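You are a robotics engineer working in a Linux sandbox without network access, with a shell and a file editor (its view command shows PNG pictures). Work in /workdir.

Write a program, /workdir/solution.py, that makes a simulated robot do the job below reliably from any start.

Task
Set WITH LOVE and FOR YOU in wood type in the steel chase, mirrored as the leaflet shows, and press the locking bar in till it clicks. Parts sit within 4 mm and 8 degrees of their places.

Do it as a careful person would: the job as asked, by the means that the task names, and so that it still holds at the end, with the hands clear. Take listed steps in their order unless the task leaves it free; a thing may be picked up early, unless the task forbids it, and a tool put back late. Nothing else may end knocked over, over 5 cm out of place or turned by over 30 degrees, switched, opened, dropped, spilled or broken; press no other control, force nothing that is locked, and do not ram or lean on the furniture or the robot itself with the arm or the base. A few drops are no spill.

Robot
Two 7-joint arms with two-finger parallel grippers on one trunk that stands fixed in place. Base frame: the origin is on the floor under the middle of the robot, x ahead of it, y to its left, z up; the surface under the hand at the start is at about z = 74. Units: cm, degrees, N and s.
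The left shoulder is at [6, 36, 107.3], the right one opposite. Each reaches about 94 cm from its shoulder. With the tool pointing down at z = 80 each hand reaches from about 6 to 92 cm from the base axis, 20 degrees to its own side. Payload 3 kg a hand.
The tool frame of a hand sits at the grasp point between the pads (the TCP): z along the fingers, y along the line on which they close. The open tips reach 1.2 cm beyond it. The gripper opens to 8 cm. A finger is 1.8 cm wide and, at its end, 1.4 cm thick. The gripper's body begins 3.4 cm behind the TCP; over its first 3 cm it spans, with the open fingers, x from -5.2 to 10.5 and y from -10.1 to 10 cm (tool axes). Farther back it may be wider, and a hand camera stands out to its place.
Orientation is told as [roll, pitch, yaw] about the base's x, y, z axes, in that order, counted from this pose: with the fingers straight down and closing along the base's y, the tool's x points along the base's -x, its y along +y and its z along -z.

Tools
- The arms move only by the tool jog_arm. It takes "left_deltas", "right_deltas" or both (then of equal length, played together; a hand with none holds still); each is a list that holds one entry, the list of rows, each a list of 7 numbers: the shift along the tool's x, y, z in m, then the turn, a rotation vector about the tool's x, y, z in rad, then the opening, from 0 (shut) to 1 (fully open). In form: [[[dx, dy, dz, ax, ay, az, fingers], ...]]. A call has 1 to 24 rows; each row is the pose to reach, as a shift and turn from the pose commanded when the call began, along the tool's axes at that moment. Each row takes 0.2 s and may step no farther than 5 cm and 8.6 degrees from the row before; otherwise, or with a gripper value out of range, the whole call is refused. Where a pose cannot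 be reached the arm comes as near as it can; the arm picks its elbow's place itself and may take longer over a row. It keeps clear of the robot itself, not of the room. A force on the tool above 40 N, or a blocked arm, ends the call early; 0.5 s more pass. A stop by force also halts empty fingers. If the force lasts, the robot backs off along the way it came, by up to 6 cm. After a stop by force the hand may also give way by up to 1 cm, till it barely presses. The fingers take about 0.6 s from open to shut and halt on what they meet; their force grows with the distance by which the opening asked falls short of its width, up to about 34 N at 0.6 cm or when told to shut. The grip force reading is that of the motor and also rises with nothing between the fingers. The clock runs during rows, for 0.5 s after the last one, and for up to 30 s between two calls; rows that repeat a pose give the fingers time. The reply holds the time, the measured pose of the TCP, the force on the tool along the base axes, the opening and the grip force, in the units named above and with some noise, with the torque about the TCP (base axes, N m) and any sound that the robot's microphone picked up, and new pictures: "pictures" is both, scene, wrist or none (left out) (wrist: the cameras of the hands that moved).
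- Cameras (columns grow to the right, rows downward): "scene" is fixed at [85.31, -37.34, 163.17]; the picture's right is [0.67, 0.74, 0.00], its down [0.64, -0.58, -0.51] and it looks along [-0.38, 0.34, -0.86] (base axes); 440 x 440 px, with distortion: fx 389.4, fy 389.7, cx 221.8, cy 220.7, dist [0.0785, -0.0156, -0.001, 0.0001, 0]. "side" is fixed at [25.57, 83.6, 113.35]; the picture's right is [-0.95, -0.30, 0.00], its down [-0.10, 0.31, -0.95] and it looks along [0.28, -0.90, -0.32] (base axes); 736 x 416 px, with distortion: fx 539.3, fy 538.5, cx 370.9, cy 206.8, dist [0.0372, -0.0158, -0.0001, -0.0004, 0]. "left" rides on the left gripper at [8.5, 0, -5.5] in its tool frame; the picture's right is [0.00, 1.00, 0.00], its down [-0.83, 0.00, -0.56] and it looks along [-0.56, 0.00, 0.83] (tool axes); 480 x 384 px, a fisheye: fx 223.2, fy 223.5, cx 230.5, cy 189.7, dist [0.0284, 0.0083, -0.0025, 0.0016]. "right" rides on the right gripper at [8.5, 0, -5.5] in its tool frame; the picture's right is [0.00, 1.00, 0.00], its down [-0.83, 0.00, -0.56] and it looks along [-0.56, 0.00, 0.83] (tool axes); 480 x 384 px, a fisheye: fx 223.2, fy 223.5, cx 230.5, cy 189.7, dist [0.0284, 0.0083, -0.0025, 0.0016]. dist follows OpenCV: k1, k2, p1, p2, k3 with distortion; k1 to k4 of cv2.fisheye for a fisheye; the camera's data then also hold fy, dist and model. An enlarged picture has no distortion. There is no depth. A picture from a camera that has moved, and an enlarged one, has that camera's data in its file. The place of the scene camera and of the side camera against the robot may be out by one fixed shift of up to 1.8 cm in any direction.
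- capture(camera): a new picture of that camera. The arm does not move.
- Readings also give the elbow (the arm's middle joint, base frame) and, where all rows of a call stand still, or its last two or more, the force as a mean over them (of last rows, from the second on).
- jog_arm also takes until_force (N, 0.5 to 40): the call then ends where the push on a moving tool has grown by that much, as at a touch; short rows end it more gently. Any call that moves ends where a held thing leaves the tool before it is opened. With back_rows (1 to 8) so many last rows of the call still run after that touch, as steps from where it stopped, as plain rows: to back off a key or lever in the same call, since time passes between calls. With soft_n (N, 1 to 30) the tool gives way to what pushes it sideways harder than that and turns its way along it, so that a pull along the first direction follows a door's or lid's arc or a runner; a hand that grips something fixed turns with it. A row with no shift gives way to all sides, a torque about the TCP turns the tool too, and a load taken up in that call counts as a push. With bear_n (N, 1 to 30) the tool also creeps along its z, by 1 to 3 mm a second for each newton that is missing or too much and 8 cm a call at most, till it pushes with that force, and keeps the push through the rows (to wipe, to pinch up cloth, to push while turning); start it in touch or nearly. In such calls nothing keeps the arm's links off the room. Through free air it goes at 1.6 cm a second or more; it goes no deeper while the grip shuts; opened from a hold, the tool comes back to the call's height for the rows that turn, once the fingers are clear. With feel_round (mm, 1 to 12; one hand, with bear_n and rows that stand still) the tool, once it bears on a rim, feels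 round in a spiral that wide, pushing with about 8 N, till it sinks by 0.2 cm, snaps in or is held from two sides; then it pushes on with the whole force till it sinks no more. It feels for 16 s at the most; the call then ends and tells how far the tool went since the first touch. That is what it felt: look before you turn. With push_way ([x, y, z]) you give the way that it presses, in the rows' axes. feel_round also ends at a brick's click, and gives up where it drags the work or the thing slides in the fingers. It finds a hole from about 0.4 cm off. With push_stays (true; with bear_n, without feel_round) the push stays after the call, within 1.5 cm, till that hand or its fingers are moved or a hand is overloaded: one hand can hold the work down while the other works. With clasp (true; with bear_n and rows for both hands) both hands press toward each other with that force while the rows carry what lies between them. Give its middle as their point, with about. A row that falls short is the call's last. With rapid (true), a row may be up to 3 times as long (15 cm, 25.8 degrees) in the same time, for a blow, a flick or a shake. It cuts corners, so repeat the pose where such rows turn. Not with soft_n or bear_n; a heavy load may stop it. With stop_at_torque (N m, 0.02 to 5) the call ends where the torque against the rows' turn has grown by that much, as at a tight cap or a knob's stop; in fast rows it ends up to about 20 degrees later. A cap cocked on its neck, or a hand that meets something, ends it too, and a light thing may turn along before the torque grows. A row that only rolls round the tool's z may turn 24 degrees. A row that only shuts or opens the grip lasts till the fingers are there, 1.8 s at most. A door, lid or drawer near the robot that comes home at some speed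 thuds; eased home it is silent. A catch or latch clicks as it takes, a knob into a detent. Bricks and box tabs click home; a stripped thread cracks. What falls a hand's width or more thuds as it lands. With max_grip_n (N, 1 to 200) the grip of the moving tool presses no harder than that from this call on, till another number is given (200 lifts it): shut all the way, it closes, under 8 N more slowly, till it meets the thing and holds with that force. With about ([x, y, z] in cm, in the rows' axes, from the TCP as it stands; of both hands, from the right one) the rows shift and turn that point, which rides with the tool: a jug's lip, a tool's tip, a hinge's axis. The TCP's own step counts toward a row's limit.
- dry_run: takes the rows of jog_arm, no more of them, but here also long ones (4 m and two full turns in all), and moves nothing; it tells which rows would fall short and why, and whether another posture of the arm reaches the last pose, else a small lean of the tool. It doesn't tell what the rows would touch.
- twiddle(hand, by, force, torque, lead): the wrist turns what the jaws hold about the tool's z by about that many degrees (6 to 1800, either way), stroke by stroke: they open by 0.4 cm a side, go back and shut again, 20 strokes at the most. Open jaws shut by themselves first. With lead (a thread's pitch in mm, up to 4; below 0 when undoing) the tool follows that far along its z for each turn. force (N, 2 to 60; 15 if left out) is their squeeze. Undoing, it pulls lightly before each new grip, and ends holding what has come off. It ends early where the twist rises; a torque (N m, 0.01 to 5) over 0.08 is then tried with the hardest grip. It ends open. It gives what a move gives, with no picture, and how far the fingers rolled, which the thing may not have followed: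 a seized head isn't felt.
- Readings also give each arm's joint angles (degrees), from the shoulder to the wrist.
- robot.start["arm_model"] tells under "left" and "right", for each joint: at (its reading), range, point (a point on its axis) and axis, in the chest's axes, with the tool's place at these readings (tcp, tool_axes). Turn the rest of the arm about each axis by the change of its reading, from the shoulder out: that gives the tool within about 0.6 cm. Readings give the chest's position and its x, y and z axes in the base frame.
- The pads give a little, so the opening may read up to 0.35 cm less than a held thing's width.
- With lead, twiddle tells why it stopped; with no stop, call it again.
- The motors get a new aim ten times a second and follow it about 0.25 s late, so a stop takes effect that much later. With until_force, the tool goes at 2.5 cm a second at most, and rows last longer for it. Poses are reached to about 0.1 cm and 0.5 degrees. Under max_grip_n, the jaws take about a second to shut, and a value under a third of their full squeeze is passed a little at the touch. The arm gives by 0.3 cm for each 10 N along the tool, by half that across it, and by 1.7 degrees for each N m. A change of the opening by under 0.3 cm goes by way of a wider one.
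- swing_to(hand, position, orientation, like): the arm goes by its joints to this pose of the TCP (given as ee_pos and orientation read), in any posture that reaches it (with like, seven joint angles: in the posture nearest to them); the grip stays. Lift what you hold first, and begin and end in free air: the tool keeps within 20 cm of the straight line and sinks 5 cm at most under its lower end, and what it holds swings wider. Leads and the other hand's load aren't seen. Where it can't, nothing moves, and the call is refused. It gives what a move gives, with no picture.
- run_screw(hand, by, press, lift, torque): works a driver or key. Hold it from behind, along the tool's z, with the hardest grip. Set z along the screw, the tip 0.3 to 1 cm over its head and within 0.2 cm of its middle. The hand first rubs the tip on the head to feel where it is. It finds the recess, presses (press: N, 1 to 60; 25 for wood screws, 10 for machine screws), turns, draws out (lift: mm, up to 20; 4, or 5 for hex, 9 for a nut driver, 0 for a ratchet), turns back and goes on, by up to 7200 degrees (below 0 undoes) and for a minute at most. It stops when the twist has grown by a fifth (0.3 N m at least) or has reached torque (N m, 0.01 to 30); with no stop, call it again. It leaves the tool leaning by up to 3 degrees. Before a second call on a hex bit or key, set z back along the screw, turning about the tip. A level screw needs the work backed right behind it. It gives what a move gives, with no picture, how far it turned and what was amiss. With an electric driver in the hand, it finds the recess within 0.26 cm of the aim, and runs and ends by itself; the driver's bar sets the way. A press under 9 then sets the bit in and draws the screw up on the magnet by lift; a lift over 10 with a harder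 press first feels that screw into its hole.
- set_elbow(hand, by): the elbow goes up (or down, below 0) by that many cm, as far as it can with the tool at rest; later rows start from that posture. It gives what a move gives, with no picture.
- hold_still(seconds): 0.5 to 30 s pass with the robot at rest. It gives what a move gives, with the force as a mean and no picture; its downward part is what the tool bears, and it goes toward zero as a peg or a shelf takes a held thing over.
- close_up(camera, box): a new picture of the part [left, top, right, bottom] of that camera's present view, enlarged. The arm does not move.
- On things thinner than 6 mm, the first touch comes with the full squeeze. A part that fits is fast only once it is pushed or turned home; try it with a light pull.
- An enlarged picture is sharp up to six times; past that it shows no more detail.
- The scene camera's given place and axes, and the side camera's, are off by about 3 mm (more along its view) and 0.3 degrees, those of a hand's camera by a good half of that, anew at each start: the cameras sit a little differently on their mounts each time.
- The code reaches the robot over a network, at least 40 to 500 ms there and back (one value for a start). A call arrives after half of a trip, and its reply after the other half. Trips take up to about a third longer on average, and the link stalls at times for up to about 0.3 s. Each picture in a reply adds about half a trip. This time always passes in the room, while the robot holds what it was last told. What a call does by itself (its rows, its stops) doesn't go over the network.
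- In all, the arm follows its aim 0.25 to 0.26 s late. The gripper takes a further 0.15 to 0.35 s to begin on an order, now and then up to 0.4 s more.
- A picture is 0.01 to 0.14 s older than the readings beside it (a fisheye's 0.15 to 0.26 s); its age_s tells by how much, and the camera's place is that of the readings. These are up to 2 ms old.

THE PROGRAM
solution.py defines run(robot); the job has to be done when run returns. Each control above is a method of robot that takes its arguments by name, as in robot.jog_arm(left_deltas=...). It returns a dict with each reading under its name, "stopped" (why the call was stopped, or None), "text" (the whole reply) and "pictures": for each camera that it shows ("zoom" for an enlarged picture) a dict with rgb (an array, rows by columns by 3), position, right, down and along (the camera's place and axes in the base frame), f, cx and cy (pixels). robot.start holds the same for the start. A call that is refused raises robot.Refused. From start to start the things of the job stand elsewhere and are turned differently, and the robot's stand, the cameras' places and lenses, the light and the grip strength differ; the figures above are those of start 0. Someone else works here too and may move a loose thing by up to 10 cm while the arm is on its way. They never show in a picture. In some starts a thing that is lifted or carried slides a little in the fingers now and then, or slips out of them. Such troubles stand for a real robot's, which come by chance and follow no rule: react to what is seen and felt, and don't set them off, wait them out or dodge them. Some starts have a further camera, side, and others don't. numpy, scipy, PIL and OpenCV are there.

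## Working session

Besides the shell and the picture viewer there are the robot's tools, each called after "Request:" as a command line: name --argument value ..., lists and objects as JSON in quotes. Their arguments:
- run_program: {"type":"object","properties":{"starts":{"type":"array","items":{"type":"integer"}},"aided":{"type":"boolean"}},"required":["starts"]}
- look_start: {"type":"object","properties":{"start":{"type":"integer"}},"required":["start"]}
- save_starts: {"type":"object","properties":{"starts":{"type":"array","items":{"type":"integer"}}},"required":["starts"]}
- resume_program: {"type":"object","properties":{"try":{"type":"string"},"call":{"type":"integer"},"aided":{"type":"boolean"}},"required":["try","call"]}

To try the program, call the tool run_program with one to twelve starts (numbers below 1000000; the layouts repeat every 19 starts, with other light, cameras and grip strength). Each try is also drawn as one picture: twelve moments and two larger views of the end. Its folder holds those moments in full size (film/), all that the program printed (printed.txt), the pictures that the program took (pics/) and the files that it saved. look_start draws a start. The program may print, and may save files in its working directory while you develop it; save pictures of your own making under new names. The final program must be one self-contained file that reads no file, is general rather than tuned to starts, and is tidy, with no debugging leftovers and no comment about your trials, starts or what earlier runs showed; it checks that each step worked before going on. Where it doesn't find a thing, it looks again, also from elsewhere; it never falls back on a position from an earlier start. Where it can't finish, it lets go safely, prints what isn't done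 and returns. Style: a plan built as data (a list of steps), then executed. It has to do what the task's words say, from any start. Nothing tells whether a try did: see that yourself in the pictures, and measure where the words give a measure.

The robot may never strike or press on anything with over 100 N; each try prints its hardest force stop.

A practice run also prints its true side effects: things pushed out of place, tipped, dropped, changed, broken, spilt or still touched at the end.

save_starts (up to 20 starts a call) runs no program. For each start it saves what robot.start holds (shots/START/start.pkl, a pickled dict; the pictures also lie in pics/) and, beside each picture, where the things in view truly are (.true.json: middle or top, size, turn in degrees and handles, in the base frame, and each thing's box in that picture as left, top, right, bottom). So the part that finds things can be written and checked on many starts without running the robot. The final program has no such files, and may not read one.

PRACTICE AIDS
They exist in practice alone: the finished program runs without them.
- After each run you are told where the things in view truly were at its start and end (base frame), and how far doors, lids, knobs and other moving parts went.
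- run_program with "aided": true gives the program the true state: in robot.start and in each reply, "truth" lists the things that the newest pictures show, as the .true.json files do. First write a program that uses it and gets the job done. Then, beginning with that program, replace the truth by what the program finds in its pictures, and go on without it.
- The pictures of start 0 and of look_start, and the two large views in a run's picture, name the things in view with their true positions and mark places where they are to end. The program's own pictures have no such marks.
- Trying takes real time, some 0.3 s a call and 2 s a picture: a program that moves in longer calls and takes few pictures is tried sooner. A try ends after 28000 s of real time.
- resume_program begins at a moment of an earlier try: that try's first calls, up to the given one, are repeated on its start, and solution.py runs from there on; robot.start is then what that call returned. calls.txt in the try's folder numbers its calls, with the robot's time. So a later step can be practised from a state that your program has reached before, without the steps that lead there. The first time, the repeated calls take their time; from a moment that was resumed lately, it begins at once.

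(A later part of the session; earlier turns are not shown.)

```bash
cd /workdir; cat src/cc_fit.py src/d_chase.py src/f_bench.py
```

```text
# ---------------------------------------------------------------- fitting models to edges

def edge(start, end, out, facing, spacing, trim=0.08):
    """Rows of point, tangent, the way out of the material, and two ways that face the viewer."""
    start, end = np.array(start, float), np.array(end, float)
    count = max(1, round(np.linalg.norm(end - start) / spacing))
    shares = trim + (1 - 2 * trim) * (np.arange(count) + 0.5) / count
    tangent = unit(end - start)
    return [[start + s * (end - start), tangent, out, *facing] for s in shares]


@functools.cache
def unit_box_edges(counts):
    rows, axes = [], np.eye(3)
    for a, b, c in itertools.permutations(range(3)):
        for seen, hidden in itertools.product((axes[a], -axes[a]), (axes[b], -axes[b])):
            rows += edge(seen + hidden - axes[c], seen + hidden + axes[c], hidden,
                         (seen, -hidden), 2 / counts[c])
    return np.array(rows, float)


def box_edges(half):
    """Edges of a box; each counts where it is a part of the outline."""
    rows = unit_box_edges(tuple(np.round(6 * half ** 0.6).astype(int))).copy()
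    rows[:, 0] *= half
    return rows


def outline_points(view, pose, edges):
    """The points of a model's edges that a view shows as borders, and the ways across them."""
    points = pose.out(edges[:, 0])
    tangent, out, first, second = (edges[:, k] @ pose.R.T for k in range(1, 5))
    sight = unit(view.pose.p - points)
    used = (np.sum(first * sight, 1) > 0.02) & (np.sum(second * sight, 1) > 0)
    used &= view.shows(points)
    across = unit(np.cross(tangent[used], sight[used]))
    return points[used], across * np.where(np.sum(across * out[used], 1) < 0, -1, 1)[:, None]


def probe(view, material, pose, edges, reach):
    """Looks across a model's edges for the material's border.

    Gives the edge points, the directions looked along and how far off the border was found."""
    points, across = outline_points(view, pose, edges)
    if not len(points):
        return points, across, np.zeros(0)
    step = max(0.6 / view.sharpness(pose.p), reach / 20)
    offsets = step * np.arange(-int(reach / step) - 3, int(reach / step) + 4)
    values = view.sample(view.map(material), points[:, None] + offsets[:, None] * across[:, None])
    drop, offsets = values[:, :-4] - values[:, 4:], offsets[2:-2]
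    best = np.argmax(drop / (1 + (offsets / reach) ** 2), axis=1)
    peak = drop[np.arange(len(best)), best]
    near = np.abs(np.arange(len(offsets)) - best[:, None]) <= 3
    weights = near * np.maximum(drop - 0.5 * peak[:, None], 0) + 1e-9
    found = peak > (0.1 if material == 'dark' else 0.25)
    return points[found], across[found], (weights @ offsets / weights.sum(1))[found]


def robust_solve(rows, gaps, prior_rows, prior_gaps, scale):
    """Least squares in which far-off edge points count little. Priors come ready weighted."""
    step = np.zeros(prior_rows.shape[1])
    for widen in (3, 1.5, 1):
        weights = 1 / (1 + ((gaps - rows @ step) / (scale * widen)) ** 2) / (3 * scale) ** 2
        step = np.linalg.solve(rows.T @ (rows * weights[:, None]) + prior_rows.T @ prior_rows,
                               rows.T @ (gaps * weights) + prior_rows.T @ prior_gaps)
    return step


def motion_rows(points, across, centre):
    return np.hstack([across, np.cross(points - centre, across)])


def moved(pose, step):
    return Pose(pose.p + step[:3], from_rotvec(step[3:6]) @ pose.R)


def resting(floor, slack):
    """A prior that lays a box flat on a floor, to within slack."""
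    def prior(pose, half):
        k = np.argmax(np.abs(pose.R[2]))
        tilt = np.cross(pose.R[:, k] * np.sign(pose.R[2, k]), UP)
        rows = np.zeros((3, 9))
        rows[0, 2], rows[0, 6 + k], rows[1, 3], rows[2, 4] = 1, -1, 1, 1
        return rows / slack, np.array([floor + half[k] - pose.p[2], tilt[0], tilt[1]]) / slack
    return prior


def near(anchor, shifts, turns, axes=np.eye(3)):
    """A prior that keeps a box by an anchor: within so many cm along and degrees about axes."""
    weights = np.kron(np.eye(2), axes.T) / np.r_[shifts, np.radians(turns)][:, None]

    def prior(pose, _):
        gaps = np.r_[anchor.p - pose.p, to_rotvec(anchor.R @ pose.R.T)]
        return np.hstack([weights, np.zeros((6, 3))]), weights @ gaps
    return prior


def fit_box(views, material, pose, half, reaches, prior=None, play=0.0, edges=None):
    """Fits a box to the borders of a material; its half sides may change by about play."""
    usual = half
    for reach in reaches:
        outline = box_edges(half) if edges is None else edges
        points, across, gaps = map(np.concatenate, zip(
            *(probe(view, material, pose, outline, reach) for view in views)))
        local = pose.into(points)
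        growth = np.sign(local) * (np.abs(local) > half - 1e-6) * (across @ pose.R)
        spread = np.r_[[0.6] * 3, [0.6 / half.max()] * 3, play + np.full(3, 1e-5)]
        priors, pulls = np.diag(1 / spread), np.r_[np.zeros(6), usual - half] / spread
        if prior:
            rows, wanted = prior(pose, half)
            priors, pulls = np.vstack([priors, rows]), np.r_[pulls, wanted]
        step = robust_solve(np.hstack([motion_rows(points, across, pose.p), growth]), gaps,
                            priors, pulls, reach / 5)
        pose, half = moved(pose, step), np.clip(half + step[6:], 0.55 * usual, 1.6 * usual)
    return pose, half


# ---------------------------------------------------------------- the chase

@functools.cache
def chase_edges(with_inside):
    (ix, iy), rows = CHASE_INSIDE, []
    ox, oy = CHASE_INSIDE + CHASE_WALL
    floor, x, y = -CHASE_DEPTH * UP, np.eye(3)[0], np.eye(3)[1]
    for s in (1, -1):
        rows += edge((s * ox, -oy, 0), (s * ox, oy, 0), s * x, (UP, -s * x), 0.6)
        rows += edge((-ox, s * oy, 0), (ox, s * oy, 0), s * y, (UP, -s * y), 0.3)
        inner = [((s * ix, 1 - iy, 0), (s * ix, iy - 1, 0), -s * x, 0.6),
                 ((0.7 - ix, s * iy, 0), (NOTCH_X - NOTCH_HALF, s * iy, 0), -s * y, 0.3),
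                 ((NOTCH_X + NOTCH_HALF, s * iy, 0), (ix - 0.7, s * iy, 0), -s * y, 0.3)]
        for start, end, out, spacing in inner * with_inside:
            rows += edge(start, end, out, (UP, -out), spacing)
            rows += edge(start + floor, end + floor, out, (UP, out), spacing)
    return np.array(rows, float)


def spot_chase(view, z):
    """A rough pose of the chase, a dark frame of known size, or None."""
    step = 0.25
    grid = level_grid((55, 0), (34, 40), z - MAT_BELOW / 2, step)
    light = np.log(view.sample(view.rgb, grid).mean(axis=2, dtype=np.float32) + 10)
    window = level_grid((0, 0), (10, 13), 0, step)
    best, pose = 0.4, None
    for yaw in range(-30, 31, 3):
        local = np.abs(window @ turn('z', yaw))[..., :2]
        off_wall = np.max(local - CHASE_INSIDE - CHASE_WALL / 2, axis=-1)
        pattern = np.where(np.abs(off_wall) < CHASE_WALL / 2, -3.0, 1.0 * (np.abs(off_wall) < 2.4))
        scores = cv2.matchTemplate(light, pattern.astype(np.float32), cv2.TM_CCOEFF_NORMED)
        if scores.max() > best:
            corner = np.array(np.unravel_index(scores.argmax(), scores.shape))
            middle = tuple(corner + np.array(window.shape[:2]) // 2)
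            best, pose = scores.max(), Pose(grid[middle] + UP * MAT_BELOW / 2, turn('z', yaw))
    return pose


def open_edges(view, chase, things, with_inside):
    """The edges of the chase that none of these things hides in a view."""
    edges = chase_edges(with_inside)
    return edges[view.sample(view.cover(things, 3), chase.out(edges[None, :, 0]))[0] == 0]


def shows_chase(view, chase, things):
    """Whether a view has a fair part of the chase's edges where they should be."""
    edges = open_edges(view, chase, things, with_inside=True)
    gaps = probe(view, 'dark', chase, edges, 0.5)[2]
    return np.sum(np.abs(gaps) < 0.15) >= 0.25 * len(outline_points(view, chase, edges)[0])


def fit_chase(views, chase, things, reaches, calibrate=False):
    """Fits the chase's pose, and if asked the errors of the cameras' mounts, to its edges.

    Gives the pose and the typical distance of the edges from where the model has them."""
    eyes = list({id(view.eye): view.eye for view in views}.values()) if calibrate else []
    for reach in reaches:
        rows, gaps = [], []
        for view in views:
            edges = open_edges(view, chase, things, with_inside=reach < CHASE_WALL / 2)
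            points, across, found = probe(view, 'dark', chase, edges, reach)
            camera = view.pose
            own = -motion_rows(camera.into(points), across @ camera.R, 0)
            rows.append(np.hstack([motion_rows(points, across, chase.p)]
                                  + [own * (eye is view.eye) for eye in eyes]))
            gaps.append(found)
        rows, gaps = np.vstack(rows), np.concatenate(gaps)
        spread = [1, 1, 1e-4, 1e-5, 1e-5, 0.1]
        spread += [0.2, 0.2, 0.3, 0.003, 0.003, 0.003] * len(eyes)
        errors = [np.r_[eye.error.p, to_rotvec(eye.error.R)] for eye in eyes]
        pull = -np.concatenate([np.zeros(6), *errors])
        step = robust_solve(rows, gaps, np.diag(1 / np.array(spread)), pull / spread, reach / 6)
        chase = moved(chase, step)
        for k, eye in enumerate(eyes, 1):
            eye.error = eye.error @ Pose(step[6 * k:6 * k + 3], from_rotvec(step[6 * k + 3:6 * k + 6]))
    return chase, np.median(np.abs(gaps)) if len(gaps) > 25 else np.inf


def mat_colour(view, chase):
    """The log colour of the mat round the chase."""
    grid = level_grid(chase.p[:2], CHASE_INSIDE + 5, chase.p[2] - MAT_BELOW, 0.5)
    clear = np.any(np.abs(chase.into(grid))[..., :2] > CHASE_INSIDE + 3, axis=-1) & view.shows(grid)
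    return np.median(np.log(view.sample(view.rgb, grid)[clear] + 6.0), axis=0)


# ---------------------------------------------------------------- the mat, the leaflet, the bars

@dataclass(eq=False)
class Slab:
    """A box that stays where it is."""
    pose: Pose
    half: np.ndarray

    def boxes(self):
        return [(self.pose, self.half)]


def box_distance(points, pose, half):
    """How far points are from a box; below zero inside it."""
    over = np.abs(pose.into(points)) - half
    return np.linalg.norm(np.maximum(over, 0), axis=-1) + np.minimum(over.max(axis=-1), 0)


def chase_walls(chase):
    slabs, (ix, iy) = [], CHASE_INSIDE
    for s in (1, -1):
        for middle, half in (((s * (ix + CHASE_WALL / 2), 0), (CHASE_WALL / 2, iy + CHASE_WALL)),
                             ((0, s * (iy + CHASE_WALL / 2)), (ix, CHASE_WALL / 2))):
            slabs.append(Slab(chase @ Pose(np.array([*middle, -1.0])), np.array([*half, 1.0])))
    return slabs + [Slab(chase @ Pose(-UP * (CHASE_DEPTH + 1)), np.array([ix, iy, 1.0]))]


def find_mat_and_table(views, chase):
    """Outward from the chase it gets light where the mat ends, and dark where the table does."""
    local = level_grid((0, 0), (40, 70), -TABLE_BELOW, 0.25)
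    grid, off_chase = chase.out(local), np.max(np.abs(local[..., :2]) - CHASE_INSIDE, axis=-1)
    levels = seen_share(views, grid, lambda view: view.sample(
        view.map('dark') * (view.map('wood') - 1), grid))
    dull = np.median(levels[(off_chase > 3) & (off_chase < 5)])
    light = levels > (dull + np.median(levels[levels > 1.2 * dull])) / 2
    mat, table = np.zeros((2, 2, 3)) + [(0, 0, -TABLE_BELOW), (0, 0, -MAT_BELOW)]
    for k, (end, way) in itertools.product((0, 1), enumerate((-1, 1))):
        band = np.abs(local[..., 1 - k].mean(k)) < (25, 15)[k]
        places = local[..., k].mean(1 - k) * way
        shares = light.compress(band, 1 - k).mean(1 - k)
        rim = places[(places > CHASE_INSIDE[k] + 3) & (shares > 0.35)].min(initial=40)
        mat[end, k] = way * rim
        table[end, k] = way * places[(places > rim + 2) & (shares < 0.1)].min(initial=70)
    table[0, 2], table[1] = -50, (50, table[1, 1], 50)  # the leaflet hides the far edge
    mat, table = ((chase @ Pose((low + high) / 2), (high - low) / 2) for low, high in (mat, table))
    mat = fit_box(views, 'dark', *mat, (1.5, 1.0, 0.5), resting(chase.p[2] - TABLE_BELOW, 1e-3),
                  np.array([1, 1, 0]))
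    return Slab(*mat), Slab(*table)


def find_leaflet(views, chase):
    """The leaflet leans back behind the chase: the plane on which its pictures agree."""
    def plane(back, yaw, lean):
        return Pose(chase.p + (back, 0, -TABLE_BELOW), turn('z', yaw) @ turn('y', lean - 90))

    def strokes(view, points, blur):
        """The upright strokes of the print, and where the view shows them."""
        shade = cv2.GaussianBlur(view.sample(view.map('dark'), points), (0, 0), blur)
        shown = morph(view.shows(points), cv2.MORPH_ERODE, 5)
        slope = np.gradient(shade, axis=1)
        return np.sign(slope) * np.sqrt(np.maximum(np.abs(slope) - 0.02, 0)), shown

    def likeness(guess, sheet, blur):
        layers = [strokes(view, plane(*guess).out(sheet), blur) for view in views]
        pairs = [(a * both, b * both) for (a, one), (b, other) in itertools.combinations(layers, 2)
                 for both in [one & other]]
        return sum(a * b for a, b in pairs), sum(a * a + b * b for a, b in pairs) / 2

    def misfit(guess, blur):
        shared, whole = likeness(guess, middle_part, blur)
        return -shared.sum() / (whole.sum() + 1)

    middle_part = level_grid((16, 0), (14, 18), 0, 0.6)
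    guesses = itertools.product(np.arange(8, 30, 1.0), (-8, 0, 8), range(10, 55, 5))
    best = min((minimize(misfit, guess, args=(0.7,), method='Nelder-Mead', options={
        'initial_simplex': guess + np.vstack([np.zeros(3), np.diag([1, 3, 3])]), 'xatol': 0.05})
        for guess in sorted(guesses, key=lambda guess: misfit(guess, 1.5))[:4]),
        key=lambda result: result.fun)
    if best.fun > -0.5:
        return None
    sheet = level_grid((16, 0), (14, 50), 0, 0.5)
    shared, whole = (part.sum(axis=0) for part in likeness(best.x, sheet, 0.7))
    printed = np.convolve(2 * shared - whole, np.ones(int(4 * LEAFLET_HALF[1]) - 7), 'same')
    middle = sheet[0, printed > 0.98 * printed.max(), 1].mean()
    return Slab(plane(*best.x) @ Pose(np.array([LEAFLET_HALF[0], middle, 0.3 - LEAFLET_HALF[2]])),
                LEAFLET_HALF)


@dataclass(eq=False)
class Bar:
    """Its frame: origin in the middle of its body, x along it, z up."""
    sort: str
    pose: Pose
    rivals, upright, most_misfit = (), True, 0.45

    @property
    def material(self):
        return BARS[self.sort][0]

    @property
    def half(self):
        return np.array(BARS[self.sort][1]) / 2

    def boxes(self):
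        knob = [(self.pose @ Pose(UP * (self.half[2] + KNOB_HEIGHT / 2)),
                 np.array([KNOB_WIDTH, KNOB_WIDTH, KNOB_HEIGHT]) / 2)]
        return [(self.pose, self.half)] + knob * (self.sort == LOCKING_BAR)

    def fitted(self, views, reaches, prior=None):
        pose, _ = fit_box(views, self.material, self.pose, self.half, reaches, prior)
        return replace(self, pose=pose)

    def misfit(self, views):
        """The share of its outline in these views that isn't where its colour ends."""
        edges, met, expected = box_edges(self.half), 0, 0
        for view in views:
            gaps = probe(view, self.material, self.pose, edges, 0.4)[2]
            met += np.sum(np.abs(gaps) < 0.08 + 0.7 / view.sharpness(self.pose.p))
            expected += len(outline_points(view, self.pose, edges)[0])
        return 1 - met / expected if expected > 15 else 1.0


def spot_bar(sort, views, grid):
    """The bar of this sort, roughly, if it lies among the points of a grid."""
    material, (length, width, _) = BARS[sort]
    share = seen_share(views, grid, lambda view: view.sample(view.map(material), grid))
    step = grid[1, 0, 0] - grid[0, 0, 0]
    for part in sorted(patches(morph(share > 0.55, cv2.MORPH_CLOSE, int(3 / step)), grid),
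                       key=len, reverse=True):
        middle, sides, angle = cv2.minAreaRect(part[:, :2].astype(np.float32))
        if 0.75 * length < max(sides) < 1.2 * length and min(sides) < 2.5 * width:
            yaw = angle if sides[0] > sides[1] else angle + 90
            return Bar(sort, Pose(np.array([*middle, np.median(part[:, 2])]), turn('z', yaw)))
    return None
```

```bash
cd /workdir; cat src/g_type.py src/h_hand.py
```

```text
# ---------------------------------------------------------------- the wood type

# A block's frame: origin in the middle of its body, y toward the letter's top, z out of its face.
BLOCK_DEPTH, BODY_HEIGHT, SPACE_HEIGHT, RELIEF = 2.5, 2.12, 2.0, 0.18
SPACE, HEART = 'space', 'heart'
HALF_TURN_ALIKE = ('H', 'I', 'O', 'S', SPACE)


def both_sides(*right_half):
    return [*right_half, *((-x, y) for x, y in reversed(right_half) if x)]


# Each sort's width and the outlines of its face as it prints, in tenths of a mm.
SORTS = {
    SPACE: (139, []),
    HEART: (209, [both_sides((0, 58), (14, 76), (39, 86), (71, 80), (89, 55), (88, 20), (71, -8),
                             (28, -48), (0, -82))]),
    'A': (239, [both_sides((66, 103), (101, -103), (32, -103), (22, -69)),
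                both_sides((0, 70), (24, -40))]),
    'E': (189, [[(-75, 103), (71, 103), (71, 67), (-4, 67), (-4, 21), (68, 21), (68, -13),
                 (-4, -13), (-4, -67), (75, -67), (75, -103), (-75, -103)]]),
    'F': (189, [[(-75, 103), (75, 103), (75, 67), (0, 67), (0, 27), (71, 27), (71, -8), (0, -8),
                 (0, -103), (-75, -103)]]),
    'H': (219, [both_sides((20, 27), (20, 103), (91, 103), (91, -103), (20, -103), (20, -8))]),
    'I': (129, [both_sides((36, 103), (36, -103))]),
    'L': (189, [[(-76, 103), (-4, 103), (-4, -70), (76, -70), (76, -103), (-76, -103)]]),
    'O': (219, [both_sides((31, 103), (78, 88), (92, 58), (92, -58), (78, -88), (31, -103)),
                both_sides((0, 75), (20, 58), (20, -58), (0, -75))]),
    'R': (209, [[(-87, 103), (53, 103), (86, 79), (85, 30), (64, 7), (81, -17), (81, -103),
                 (17, -103), (17, -7), (-16, -7), (-16, -103), (-87, -103)],
                [(-16, 72), (22, 66), (22, 27), (-16, 22)]]),
    'S': (199, [[(-49, 101), (42, 101), (79, 73), (76, 43), (22, 46), (0, 75), (-24, 46), (73, -8),
                 (86, -55), (53, -102), (-44, -102), (-81, -75), (-83, -30), (-23, -33), (-2, -80),
                 (27, -41), (-74, 23), (-87, 67)]]),
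    'T': (199, [both_sides((82, 103), (82, 67), (36, 67), (36, -103))]),
    'U': (219, [both_sides((0, -74), (20, -57), (20, 103), (92, 103), (92, -55), (77, -90),
                           (31, -102))]),
    'V': (219, [both_sides((0, -45), (28, 103), (92, 103), (50, -103))]),
    'W': (319, [both_sides((30, 103), (54, -33), (77, 103), (141, 103), (104, -103), (21, -103),
                           (0, 3))]),
    'Y': (209, [both_sides((0, 28), (22, 103), (87, 103), (34, -29), (32, -103))]),
}
QUARTER_TURNS = Rotation.create_group('O').as_matrix().round()


@functools.cache
def body_half(sort):
    return np.array([SORTS[sort][0] / 100, BLOCK_DEPTH,
                     SPACE_HEIGHT if sort == SPACE else BODY_HEIGHT]) / 2


@functools.cache
def face_outlines(sort):
    """The mirrored outlines at the foot of the relief, each with the wood to its right."""
    loops = []
    for k, outline in enumerate(SORTS[sort][1]):
        loop = np.array([(-x / 100, y / 100, body_half(sort)[2]) for x, y in outline])
        anticlockwise = np.cross(loop, np.roll(loop, -1, axis=0))[:, 2].sum() > 0
        loops.append(loop if anticlockwise == (k == 0) else loop[::-1])
    return loops


@functools.cache
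def block_edges(sort):
    """Where the wood ends: at the body's outline and against the relief."""
    rows = list(box_edges(body_half(sort)))
    for loop in face_outlines(sort):
        for start, end in zip(loop, np.roll(loop, -1, axis=0)):
            inward = np.cross(UP, unit(end - start))
            rows += edge(start, end, inward, (UP, -inward), 0.35, 0.15)
            rows += edge(start + UP * RELIEF, end + UP * RELIEF, inward, (UP, inward), 0.35, 0.15)
    return np.array(rows, float)


@dataclass(eq=False)
class Block:
    sort: str
    pose: Pose
    rivals: tuple = ()  # other guesses at it that the pictures don't rule out
    is_studied: bool = False
    is_staged: bool = False
    material, most_misfit = 'wood', 0.2

    @property
    def half(self):
        return body_half(self.sort)

    @property
    def upright(self):
        return self.pose.R[2, 2] > 0.8

    def boxes(self):
        relief = UP * RELIEF / 2 * (self.sort != SPACE)
        return [(self.pose @ Pose(relief), self.half + relief)]

    def labels(self, view):
        """A picture of it: 1 where wood shows, 2 where the relief does."""
        image = np.zeros(view.size[::-1], np.uint8)
        behind = self.pose.into(view.pose.p)[2] < self.half[2]
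        if not behind:
            view.paint_solid(image, self.pose.out(box_corners(self.half)), 1)
        for rise in np.linspace(0, RELIEF, 3):
            view.paint(image, [self.pose.out(loop + UP * rise)
                               for loop in face_outlines(self.sort)], 2)
        if behind:
            view.paint_solid(image, self.pose.out(box_corners(self.half)), 1)
        return image

    def gain(self, views):
        """The area, in square cm, in which these cutouts bear it out, less where they don't."""
        total = 0.0
        for view in views:
            labels = self.labels(view) * view.usable
            total += (2 * view.map('wood')[labels == 1] - 1).sum()
            total += (view.map('red' if self.sort == HEART else 'ink')[labels == 2] - 0.5).sum()
        face_down = self.sort != SPACE and self.pose.R[2, 2] < -0.8  # it looks like a space
        return total / CUT_SCALE ** 2 - 0.5 * face_down

    def misfit(self, views):
        """The share of wrong pixels in it and in a band round it."""
        wrong = area = 0
        for view in views:
            labels = self.labels(view)
            counted = (cv2.dilate(labels, np.ones((9, 9))) > 0) & view.usable
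            wrong += np.sum(((view.map('wood') > 0.5) != (labels == 1)) & counted)
            area += np.sum((labels > 0) & view.usable)
        return wrong / area if area > 2 * CUT_SCALE ** 2 else 1.0

    def is_misread(self, views):
        """Whether these cutouts clearly show another sort, or this one another way up."""
        return any(not same_way_up(guess, self) and guess.gain(views) > self.gain(views) + 0.3
                   for guess in read_box(views, self.pose, self.half))

    def fitted(self, views, reaches, prior=None):
        pose, _ = fit_box(views, 'wood', self.pose, self.half, reaches, prior,
                          edges=block_edges(self.sort))
        return replace(self, pose=pose)


def same_way_up(a, b):
    """Whether two guesses at one block come to the same, given the sort's symmetry."""
    cosines = np.sum(a.pose.R * b.pose.R, axis=0)
    if a.sort == SPACE:
        cosines = np.abs(cosines)
    elif a.sort in HALF_TURN_ALIKE:
        cosines[:2] = np.abs(cosines[:2])
    return a.sort == b.sort and cosines.min() > 0.8


def cutouts(views, point, others):
    """The sharpest part round a point from each standpoint, with the other things masked."""
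    best, around = {}, point + box_corners(np.ones(3))
    for view in views:
        shown, standpoint = view.shows(around).sum(), tuple(view.given.p.round())
        sharpness = min(view.sharpness(point), CUT_SCALE)
        if shown >= 5 and sharpness > 16 and shown * sharpness > best.get(standpoint, (0,))[0]:
            best[standpoint] = shown * sharpness, view
    parts = [Cutout(view, point, 3.3) for _, view in list(best.values())[-5:]]
    for part in parts:
        part.usable &= part.cover(others) == 0
    return parts


def box_gain(views, pose, half):
    """The area of wood that a box covers in these cutouts, less that of the ground."""
    gain = 0.0
    for view in views:
        wood = view.map('wood')
        ground = 1 - np.maximum(wood, view.map('face'))
        gain += (wood - ground)[(view.cover([Slab(pose, half)], 0) > 0) & view.usable].sum()
    return gain


def guess_box(views, seed, tilted):
    """The box of about a block's size that best fits the wood round a seed on the floor."""
    shapes = [(yaw, np.full(3, 1.1)) for yaw in range(0, 90, 30)]
    shapes += [(yaw, np.array([1.5, 1.1, 1.1])) for yaw in range(15, 180, 45)]
    tilts = [(22, way) for way in range(0, 360, 90)] if tilted else [(0, 0)]
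    boxes = []
    for (yaw, half), (tilt, way) in itertools.product(shapes, tilts):
        pose = Pose(seed + UP * (1.4 if tilt else 1.1),
                    turn('z', yaw + way) @ turn('x', tilt) @ turn('z', -way))
        box = fit_box(views, 'wood', pose, half, (0.9, 0.7),
                      None if tilt else resting(seed[2], 0.07), 0.3)
        boxes.append(fit_box(views, 'wood', *box, (0.5, 0.3, 0.2), None, 0.2))
    return max(boxes, key=lambda box: box_gain(views, *box))


def read_box(views, pose, half):
    """Guesses at which sort a box is and which way up, with the best for each side as its face."""
    guesses = [Block(sort, Pose(pose.p, pose.R @ axes)) for sort in SORTS for axes in QUARTER_TURNS
               if np.abs(np.abs(axes) @ body_half(sort) - half).max() < 0.25
               and (sort != SPACE or (pose.R @ axes)[2, 2] > -0.5)]
    best = []
    for guess in sorted(guesses, key=lambda guess: -guess.gain(views)):
        new_side = all(guess.pose.R[:, 2] @ other.pose.R[:, 2] < 0.8 for other in best)
        if new_side or len(best) < 6 and not any(same_way_up(guess, other) for other in best):
            best.append(guess)
    return [guess.fitted(views, (0.25, 0.15, 0.1)) for guess in best]


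def identify(views, seed):
    """The block that stands at a seed on the floor, or None if none fits these cutouts."""
    if len(views) < 2:
        return None
    ranked = []
    for tilted in (False, True):
        ranked += [(guess.gain(views), guess)
                   for guess in read_box(views, *guess_box(views, seed, tilted))]
        ranked.sort(key=lambda pair: -pair[0])
        if ranked and ranked[0][1].misfit(views) < 0.09:
            break
    if not ranked or ranked[0][1].misfit(views) > 0.2:
        return None
    top, best = ranked[0]
    return replace(best, rivals=tuple(guess for gain, guess in ranked
                                      if gain > top - 0.25 and not same_way_up(guess, best)))


def block_votes(views, grid, shown, known):
    """How much each point of a grid looks like the inside of a block that isn't known yet."""
    solid, fresh = [], []
    for view in views:
        taken, wood = view.cover(known), view.map('wood')
        filled = cv2.morphologyEx(np.maximum(wood, taken), cv2.MORPH_CLOSE, np.ones((3, 3)))
        solid.append(view.sample(np.maximum(filled, view.map('face')), grid))
        fresh.append(view.sample(wood * (1 - taken), grid))
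    count = shown.sum(0)
    votes = np.where(shown, solid, 1).min(0) * (shown * fresh).sum(0) / np.maximum(count, 1)
    return cv2.GaussianBlur(votes * (count >= 2), (0, 0), 2)


# ---------------------------------------------------------------- a hand

class OutOfReach(Trouble):
    """An arm fell short of a pose."""


@functools.cache
def hand_points(opening):
    """Points on the outside of the fingers and, with some margin, of the rest of the hand."""
    points = []
    for side, up in itertools.product((1, -1), (0, 0.5, 1.0, 1.6, 2.4, 3.4, 4.6)):
        half, thickness = FINGER_WIDTH / 2 + 0.04 * up, FINGER_THICKNESS + 0.1 + 0.25 * up
        points += [(half * a, side * (opening / 2 + thickness * b), TIP - up)
                   for a, b in itertools.product(np.linspace(-1, 1, 5), np.linspace(0, 1, 4))
                   if up == 0 or abs(a) == 1 or b in (0, 1)]
    for z, half in ((-3.1, 2.5), (-4.3, 3.2), (-5.5, 3.6), (-7.5, 3.6), (-9.5, 3.6)):
        points += [(half * a, y, z) for a in ((-1, -0.3, 0.3, 1) if z > -4 else (-1, 1))
                   for y in np.linspace(-10.6, 10.6, 15)]
    points += itertools.product((5.5, 7.2, 8.9, 10.3), (-2.6, -0.9, 0.9, 2.6), (-4.4, -7.5))
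    points += [(6 * np.cos(a), 6 * np.sin(a), z) for z in (-11.5, -13.5, -16, -20, -25, -30)
               for a in np.linspace(0, 2 * np.pi, 20, endpoint=False)]
    return np.array(points, float)


class Hand:
    def __init__(self, robot, name):
        self.robot, self.name = robot, name
        self.side = 1 if name == 'left' else -1
        self.shoulder = np.add(robot.start['chest position'], robot.start['arm_model'][name]['point'][0])
        self.park = Pose(self.shoulder + (31, 16 * self.side, -4), tool_axes(0))
        self.heard = None                              # the last sound of a catch
        self.read(robot.start)
        self.usual_joints = self.joints
        self.aim = self.pose                           # the pose last commanded
        self.opening = min(self.width, FULL_OPENING)   # the opening last commanded
        self.load = None                               # what it holds, posed in the tool's frame
        self.origin = None                             # where the load lay
        self.awkward = []                              # poses that it has lately fallen short of
        self.is_fresh = False                          # parked, with the arm in its usual posture
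        self.lens = robot.start['pictures'][name]
        self.eye = Eye(self.pose.inverse() @ camera_pose(self.lens))

    def read(self, reply):
        axes = Rotation.from_euler('xyz', reply[f'{self.name}_orientation'], degrees=True)
        self.pose = Pose(np.array(reply[f'{self.name}_ee_pos'], float), axes.as_matrix() @ DOWNWARD)
        self.width = reply[f'{self.name}_gripper_width']
        self.force = np.array(reply[f'{self.name}_wrist_force'])
        self.joints = reply[f'{self.name}_joint angles']
        self.heard = (re.findall('click|snap|pop', reply.get('heard', '')) or [self.heard])[-1]

    def held(self):
        """The load, posed in the room."""
        return replace(self.load, pose=self.pose @ self.load.pose)

    def easy_yaw(self, point):
        """The yaw at which the wrist's last joint is in the middle of its range."""
        return heading(point - self.shoulder) - 45 * self.side

    def twist(self, pose):
        return wrap(heading(pose.R[:, 1]) - 90 - self.easy_yaw(pose.p))

    def may_reach(self, pose):
        """Whether a pose is roughly within the range of the arm and of the wrist's last joint."""
        stretch = np.linalg.norm(pose.backed(WRIST).p - self.shoulder)
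        known_bad = any(np.linalg.norm(pose.p - bad.p) < HOVER + 1
                        and angle_between(pose.R, bad.R) < 20 for bad in self.awkward)
        return abs(self.twist(pose)) < 155 and REACH[0] < stretch < REACH[1] and not known_bad

    def path(self, start, goals, step=4.5, turn_step=8.2):
        """Poses from a start through goals: round the shoulder, turning as the wrist allows."""
        poses = []
        for ends in itertools.pairwise([start, *goals]):
            yaws = [self.easy_yaw(end.p) + self.twist(end) for end in ends]
            way = np.linspace(*(np.r_[end.p, yaw, np.degrees(to_rotvec(tool_axes(yaw).T @ end.R))]
                                for end, yaw in zip(ends, yaws)))
            outward = way[:, :2] - self.shoulder[:2]
            radii = np.linalg.norm(outward, axis=1, keepdims=True)
            way[:, :2] += outward * np.maximum(min(36, *radii[[0, -1], 0]) / radii - 1, 0)
            steps = np.diff(way, axis=0).reshape(-1, 7) / np.repeat([step, turn_step], [3, 4])
            rows = np.r_[0, np.maximum(*(np.linalg.norm(part, axis=1)
                                         for part in (steps[:, :3], steps[:, 3:]))).cumsum()]
            marks = np.linspace(0, rows[-1], int(rows[-1]) + 2)[1:]
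            poses += [Pose(at[:3], tool_axes(at[3]) @ from_rotvec(np.radians(at[4:])))
                      for at in np.transpose([np.interp(marks, rows, part) for part in way.T])]
        return poses

    def deltas(self, poses):
        steps = (self.aim.inverse() @ pose for pose in poses)
        return {f'{self.name}_deltas': [[
            [*(step.p / 100).tolist(), *to_rotvec(step.R).tolist(), self.opening / FULL_OPENING]
            for step in steps]]}

    def try_out(self, goals):
        """What the robot says to going from where the hand is through these poses."""
        poses = self.path(self.aim, goals, step=15, turn_step=45)
        return self.robot.dry_run(**self.deltas(poses[:24]))['text']

    def jog(self, poses, **options):
        """Runs rows through these poses. Tells whether they were stopped."""
        for first in range(0, len(poses), 20):
            reply = self.robot.jog_arm(**self.deltas(poses[first:first + 20]), **options)
            self.read(reply)
            self.is_fresh = False
            self.aim = poses[first:first + 20][-1]
            short = 'out of reach' in reply['text']
            if reply['stopped'] or short or 'bear_n' in options:
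                self.aim = self.pose.shifted(-self.pose.R @ (GIVE * (self.force @ self.pose.R)))
            if reply['stopped'] and self.load:
                self.jog_still(1)
            if self.load and self.width < 0.6:
                lost, self.load = self.load, None
                raise Trouble(f'the {lost.sort} slipped out of the fingers')
            if short:
                self.awkward.append(poses[-1])
                raise OutOfReach(f'the {self.name} arm does not reach where it was sent')
            if reply['stopped']:
                return True
        return False

    def jog_still(self, rows):
        self.read(self.robot.jog_arm(**self.deltas([self.aim] * rows)))

    def move(self, *goals, step=4.5):
        """Goes through free air, with a short halt at each goal."""
        poses = []
        for start, goal in itertools.pairwise([self.aim, *goals]):
            poses += self.path(start, [goal], step) + [goal]
        began = self.aim
        if self.jog(poses) or np.linalg.norm(self.force) > 15:
            back = began.p - self.pose.p
            back /= max(1, np.linalg.norm(back) / 2)
            self.jog(self.path(self.aim, [self.pose.shifted(back)]))
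            raise Trouble(f'the {self.name} hand met something on its way')
        off = np.linalg.norm(self.pose.p - self.aim.p)
        if np.linalg.norm(self.force) < 3:  # the readings tell where the commands really point
            error, share = self.aim.inverse() @ self.pose, 0.4 if off < 0.2 else 0.9
            self.aim = self.aim @ Pose(error.p * share, from_rotvec(to_rotvec(error.R) * share))
        return off

    def settle(self, goal, tolerance=0.07):
        for _ in range(3):
            if self.move(goal, step=2.0) < tolerance and angle_between(self.pose.R, goal.R) < 0.3:
                break

    def feel(self, *goals, force=3.0, step=0.25):
        """Goes slowly and stops at a touch. Tells whether it touched."""
        return self.jog(self.path(self.aim, goals, step, 2.0), until_force=force)

    def is_contorted(self):
        """Whether the elbow or the wrist has rolled far from its usual posture."""
        return abs(self.joints[2]) > 75 or abs(self.joints[4]) > 75

    def swing_to_park(self):
        self.read(self.robot.swing_to(hand=self.name, position=self.park.p.tolist(),
                                      orientation=[0, 0, 0], like=self.usual_joints))
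        self.aim, self.is_fresh = self.pose, True

    def set_opening(self, opening):
        self.opening = float(np.clip(opening, 0, FULL_OPENING))
        self.jog_still(1)

    def expected_view(self, pose):
        """The geometry of the picture that the camera would take with the tool at a pose."""
        return View(self.lens, self.eye, self.width, pose @ self.eye.mount)

    def capture(self):
        return View(self.robot.capture(camera=self.name)['pictures'][self.name], self.eye, self.width)

    def zoom_box(self, points):
        """The square of the picture that holds these points, as far as it shows them."""
        view = self.expected_view(self.pose)
        pixels = view.project(points).clip(0, view.size)
        side = np.clip(np.ptp(pixels, axis=0).max(), 80, view.size)
        low = np.clip((pixels.min(0) + pixels.max(0) - side) / 2, 0, view.size - side)
        return np.r_[low, low + side].astype(int)

    def zoom(self, points):
        reply = self.robot.close_up(camera=self.name, box=self.zoom_box(points).tolist())
        return View(reply['pictures']['zoom'], self.eye, self.width)
```

```bash
cd /workdir; cat src/i_bench.py src/j_ways.py
```

```text
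# ---------------------------------------------------------------- what is known of the bench

class Bench:
    def __init__(self, chase, leaflet):
        self.chase, self.leaflet, self.mat, self.table = chase, leaflet, None, None
        self.things = []  # the blocks and bars that have been made out
        self.lumps = []   # wood that hasn't

    def fixtures(self):
        table = Slab(self.chase @ Pose(-UP * (TABLE_BELOW + 5)), np.array([90, 90, 5.0]))
        return [table, *chase_walls(self.chase), *filter(None, [self.mat])]

    def others(self, thing):
        return [other for other in self.things if other is not thing]

    def in_chase(self):
        """The things that lie in or on the chase."""
        return [thing for thing in self.things if np.all(
            np.abs(self.chase.into(thing.pose.p))[:2] < CHASE_INSIDE + CHASE_WALL + 0.4)]

    def move_chase(self, chase):
        """Takes note that the chase has moved, with what is in it."""
        for thing in self.in_chase():
            thing.pose = chase @ self.chase.inverse() @ thing.pose
        self.chase = chase

    def floor(self, points):
        """The height of the chase's bed, the mat or the table, whichever is under each point."""
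        in_chase = np.all(np.abs(self.chase.into(points))[..., :2] < CHASE_INSIDE, axis=-1)
        on_mat = np.all(np.abs(self.mat.pose.into(points))[..., :2] < self.mat.half[:2], axis=-1)
        return self.chase.p[2] - np.select([in_chase, on_mat], [CHASE_DEPTH, MAT_BELOW], TABLE_BELOW)

    def room(self, points, but=None, most=2.0):
        """How near points come to anything but one thing, counted up to most."""
        least = min(most, box_distance(points, self.leaflet.pose, self.leaflet.half).min())
        low = points[points[:, 2] < self.chase.p[2] + 3 + most]
        if len(low):
            middle, radius = (low.min(0) + low.max(0)) / 2, np.linalg.norm(np.ptp(low, axis=0)) / 2
            for thing in self.fixtures() + self.others(but) + self.lumps:
                for pose, half in thing.boxes():
                    if np.linalg.norm(pose.p - middle) < radius + np.linalg.norm(half) + least:
                        least = min(least, box_distance(low, pose, half).min())
        return least

    def grid(self, centre=None, half=(25, 58)):
        """Points a little over the floor, round a centre or all over the work area."""
        centre = self.chase.out((-2, 0, 0)) if centre is None else centre
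        grid = level_grid(centre[:2], half, 0, 0.25)
        grid[..., 2] = (self.floor(grid) if self.mat else self.chase.p[2] - MAT_BELOW) + 0.6
        return grid

    def prior(self, thing):
        """Where a thing lies flat its height is that of the floor; else it is about as it was."""
        slopes = np.abs(thing.pose.R[2])
        height = thing.half[slopes.argmax()]
        floor = self.floor(thing.pose.out(box_corners(0.7 * thing.half))).max()
        if slopes @ thing.half < height + 0.2 and abs(thing.pose.p[2] - height - floor) < 0.25:
            return resting(floor, 0.005)
        return near(thing.pose, (0.3, 0.3, 0.08), (1, 2, 4), thing.pose.R if thing.upright else np.eye(3))

    def shown(self, view, points):
        """Whether these points are over the table and a view shows them, clear of the leaflet."""
        sheet, half = self.leaflet.pose, self.leaflet.half
        lens, ends = sheet.into(view.pose.p), sheet.into(points)
        share = (lens[2] - half[2]) / np.maximum(lens[2] - ends[..., 2:], 1e-6)
        crossing = np.abs(lens + share * (ends - lens))[..., :2]
        hidden = (share[..., 0] < 1) & np.all(crossing < half[:2] + 1, axis=-1)
        if self.table:
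            hidden |= box_distance(points, self.table.pose, self.table.half) > -1
        return view.shows(points) & ~hidden

    def forget_missing(self, view):
        """Forgets the things that a picture shows to be gone from where they were."""
        for thing in set(self.things) - set(self.in_chase()):
            corners = thing.pose.out(box_corners(thing.half))
            if self.shown(view, corners).all() and view.sharpness(thing.pose.p) > 6.5:
                own = (view.cover([thing], 0) > 0) & (view.cover(self.others(thing), 0) == 0)
                if own.sum() > 60 and view.map(thing.material)[own].mean() < 0.2:
                    self.things.remove(thing)

    def strange_wood(self, view):
        """Patches of wood in a picture that belong to nothing known, as points in the room."""
        grid = self.grid()
        wood = view.map('wood') * (1 - view.cover(self.things))
        mask = morph((view.sample(wood, grid) > 0.5) & self.shown(view, grid), cv2.MORPH_CLOSE, 5)
        return [part for part in patches(morph(mask, cv2.MORPH_OPEN, 3), grid) if len(part) > 20]

    def add_bars(self, views):
        for sort in BARS.keys() - {thing.sort for thing in self.things}:
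            bar = spot_bar(sort, views, self.grid())
            if bar:
                bar = bar.fitted(views, (1.0, 0.7, 0.5, 0.3),
                                 near(bar.pose, (2, 2, 0.5), (0.2, 3, 10), bar.pose.R))
                self.things.append(bar.fitted(views, (0.3, 0.2), self.prior(bar)))

    def add_blocks(self, wide, sharp, grid):
        """Adds the new blocks that stand on a grid. What can't be made out is kept as a lump."""
        shown = np.array([self.shown(view, grid) for view in wide])
        untried, failed = np.ones(grid.shape[:2]), []
        while True:
            votes = block_votes(wide, grid, shown, self.things) * untried
            if votes.max() < 0.2:
                break
            seed = grid[np.unravel_index(votes.argmax(), votes.shape)] - UP * 0.6
            untried *= np.linalg.norm((grid - seed)[..., :2], axis=-1) > 1.3
            if not self.add_block(sharp, seed):
                failed.append(seed)
        for seed in failed:
            if self.room(seed[None] + UP) > 0.5 and not self.add_block(sharp, seed):
                self.lumps.append(Slab(Pose(seed + UP * 1.4), np.array([1.5, 1.5, 1.4])))

    def add_block(self, views, seed):
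        parts = cutouts(views, seed + UP, self.things)
        block = identify(parts, seed)
        if not block or np.any(np.abs(block.pose.p - seed - UP * 1.3) > (2.5, 2.5, 1.6)):
            return False
        if any(box_distance(block.pose.p, *thing.boxes()[0]) < 0.2 for thing in self.things):
            return False
        self.things.append(block.fitted(parts, (0.15, 0.1), self.prior(block)))
        return True


# ---------------------------------------------------------------- ways to take hold and put down

@dataclass
class Carry:
    hand: Hand
    thing: object
    hold: Pose       # the tool in the thing's frame, as it lies
    load: Pose       # the thing in the tool's frame, once the fingers have shut
    target: Pose     # where the thing goes
    opening: float = FULL_OPENING

    @property
    def take(self):
        return self.thing.pose @ self.hold

    @property
    def leave(self):
        return self.target @ self.load.inverse()


def look_alikes(thing):
    """The turns of a thing's own frame after which it looks the same."""
    flips = [np.eye(3), turn('z', 180), turn('x', 180), turn('y', 180)]
    return flips[:4 if thing.sort == SPACE else 2 if thing.sort in (*BARS, 'I', 'O') else 1]


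def axes_closing_along(direction, lean=0.0):
    """The tool as upright as this closing direction allows, then leaned."""
    down = unit(direction * direction[2] - UP)
    return np.stack([np.cross(direction, down), direction, down], axis=1) @ turn('y', lean)


def away(tool, by):
    """A tool pose lifted in the plane of its pads."""
    return tool.shifted(-axes_closing_along(tool.R[:, 1])[:, 2] * by)


def least_turn(a, b):
    """The smallest rotation that takes one direction to another."""
    return Rotation.align_vectors([b], [a])[0].as_matrix()


def nearest_axis(axes, direction):
    both = np.hstack([axes, -axes])
    return both[:, np.argmax(direction @ both)]


def fit_fingers(bench, carry, slack=0.0):
    """Finds an opening with which the hand gets to its hold. Tells whether there is one."""
    take, thing = carry.take, carry.thing
    if abs(take.R[2, 1]) > 0.55 or not carry.hand.may_reach(take):
        return False
    width = 2 * np.abs(carry.hold.R[:, 1]) @ thing.half if thing.sort != LOCKING_BAR else KNOB_WIDTH
    for margin, wanted in ((1.6, 0.15), (1.0, 0.15), (0.6, 0.1), (0.45, 0.05)):
        points = hand_points(round(width + margin, 1))
        if all(bench.room(away(take, by).out(points), thing) > wanted - slack + 0.05 * by
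               for by in (0, 1, 2.5, HOVER)):
            carry.opening = width + margin
            return True
    return False


def setting_carries(bench, hands, thing, step):
    """The carries that take a thing straight to its place in the chase, the best first."""
    targets = step.places(bench.chase, thing)
    for hand, (along, high, yaw), target in itertools.product(hands, step.holds(), targets):
        leave = bench.chase @ Pose(np.array([step.x, step.y, high - CHASE_DEPTH]) + along,
                                   tool_axes(yaw))
        carry = Carry(hand, thing, target.inverse() @ leave, leave.inverse() @ target, target)
        if carry.take.R[2, 2] < -0.8 and hand.may_reach(leave) and fit_fingers(bench, carry):
            yield carry


def free_spots(bench, thing):
    """Points of the mat with room round them, the best first."""
    spots = bench.mat.pose.out(level_grid((0, 0), bench.mat.half[:2] - 3, bench.mat.half[2], 1.5))
    spots = spots.reshape(-1, 3)
    room = np.min([box_distance(spots + UP * 0.5, *box)
                   for other in chase_walls(bench.chase) + bench.others(thing) + bench.lumps
                   for box in other.boxes()], axis=0)
    room = np.minimum(room, box_distance(spots, bench.leaflet.pose, bench.leaflet.half) - 9)
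    score = np.minimum(room, 5.5) - 0.05 * np.linalg.norm(spots - thing.pose.p, axis=1)
    return spots[[k for k in np.argsort(-score)[:60:4] if room[k] > 2.5]]


def free_holds(thing, flip):
    """Holds on a block as cost, closing direction, and the leans to take it and to leave it."""
    axes = thing.pose.R
    directions = [(0.0, axes[:, k] * sign) for k in range(3) for sign in (1, -1)]
    if flip:
        leans = [(-35, 50), (-30, 50), (-25, 50), (-20, 50), (-35, 40), (-15, 55)]
        options = [(abs(abs(a - b) - 82) / 10, a, b) for pair in leans for a, b in (pair, pair[::-1])]
    else:
        options = [(abs(lean) / 15, lean, lean) for lean in (0, -15, 15, -30, 30, 45)]
        for yaw in range(0, 360, 10):
            direction = turn('z', yaw)[:, 0]
            askew = np.degrees(np.arccos(min(1, direction @ nearest_axis(axes, direction))))
            directions.append((1 + askew / 6, direction))
    holds = [(cost + more, direction, *leans) for cost, direction in directions
             for more, *leans in options if abs(direction[2]) < 0.55]
    return sorted(holds, key=lambda hold: hold[0])


def staging_carries(bench, hands, thing, flip):
    """The carries that take a block to a free spot; with flip they turn its face upward."""
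    spots = free_spots(bench, thing)
    for (_, closing, first, last), hand in itertools.product(free_holds(thing, flip), hands):
        squared = least_turn(nearest_axis(thing.pose.R, closing), closing) @ thing.pose.R
        take_axes = axes_closing_along(closing, first)
        in_hand = take_axes.T @ squared
        tipped = tool_axes(0, last) @ in_hand
        righting = least_turn(nearest_axis(tipped, UP), UP)
        rise = (righting @ tipped)[2, 2]
        if flip and (abs(rise) if thing.sort == SPACE else rise) < squared[2, 2] + 0.5:
            continue
        if not flip:
            tipped = righting @ tipped
        for back in (0.5, 0.8, 1.1, 1.35, np.abs(in_hand[2]) @ thing.half + TIP - 0.55)[:5 - flip]:
            take = Pose(thing.pose.p, take_axes).backed(back)
            carry = Carry(hand, thing, thing.pose.inverse() @ take, Pose(UP * back, in_hand), None)
            if fit_fingers(bench, carry) and fit_landing(bench, carry, tipped, spots):
                yield carry
                break


def fit_landing(bench, carry, axes, spots):
    """Finds a spot and a yaw at which to put a block down. Tells whether there are any."""
    height = np.abs(axes[2]) @ carry.thing.half
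    points = hand_points(round(carry.opening + 0.6, 1))
    spine = np.linspace(-1, 1, 15)[:, None] * (carry.thing.half[0], 0, 0)
    yaws = sorted(range(0, 360, 20), key=lambda yaw: abs(wrap(heading(axes[:, 1]) + yaw)))
    for spot, yaw in itertools.product(spots, yaws):
        carry.target = Pose(spot + UP * height, turn('z', yaw) @ axes)
        leave = carry.leave
        if leave.out(points)[:, 2].min() < spot[2] + 0.2:
            return False
        easy = abs(carry.hand.twist(leave)) < 120 and carry.hand.may_reach(leave.shifted((-4, 0, 4)))
        if easy and all(bench.room(part, carry.thing) > wanted for part, wanted in (
                (leave.out(points), 0.19), (leave.out(points[points[:, 2] < -1]), 0.5),
                (carry.target.out(spine) * (1, 1, 0) + UP * (spot[2] + 2), 1.95))):
            return True
    return False
```

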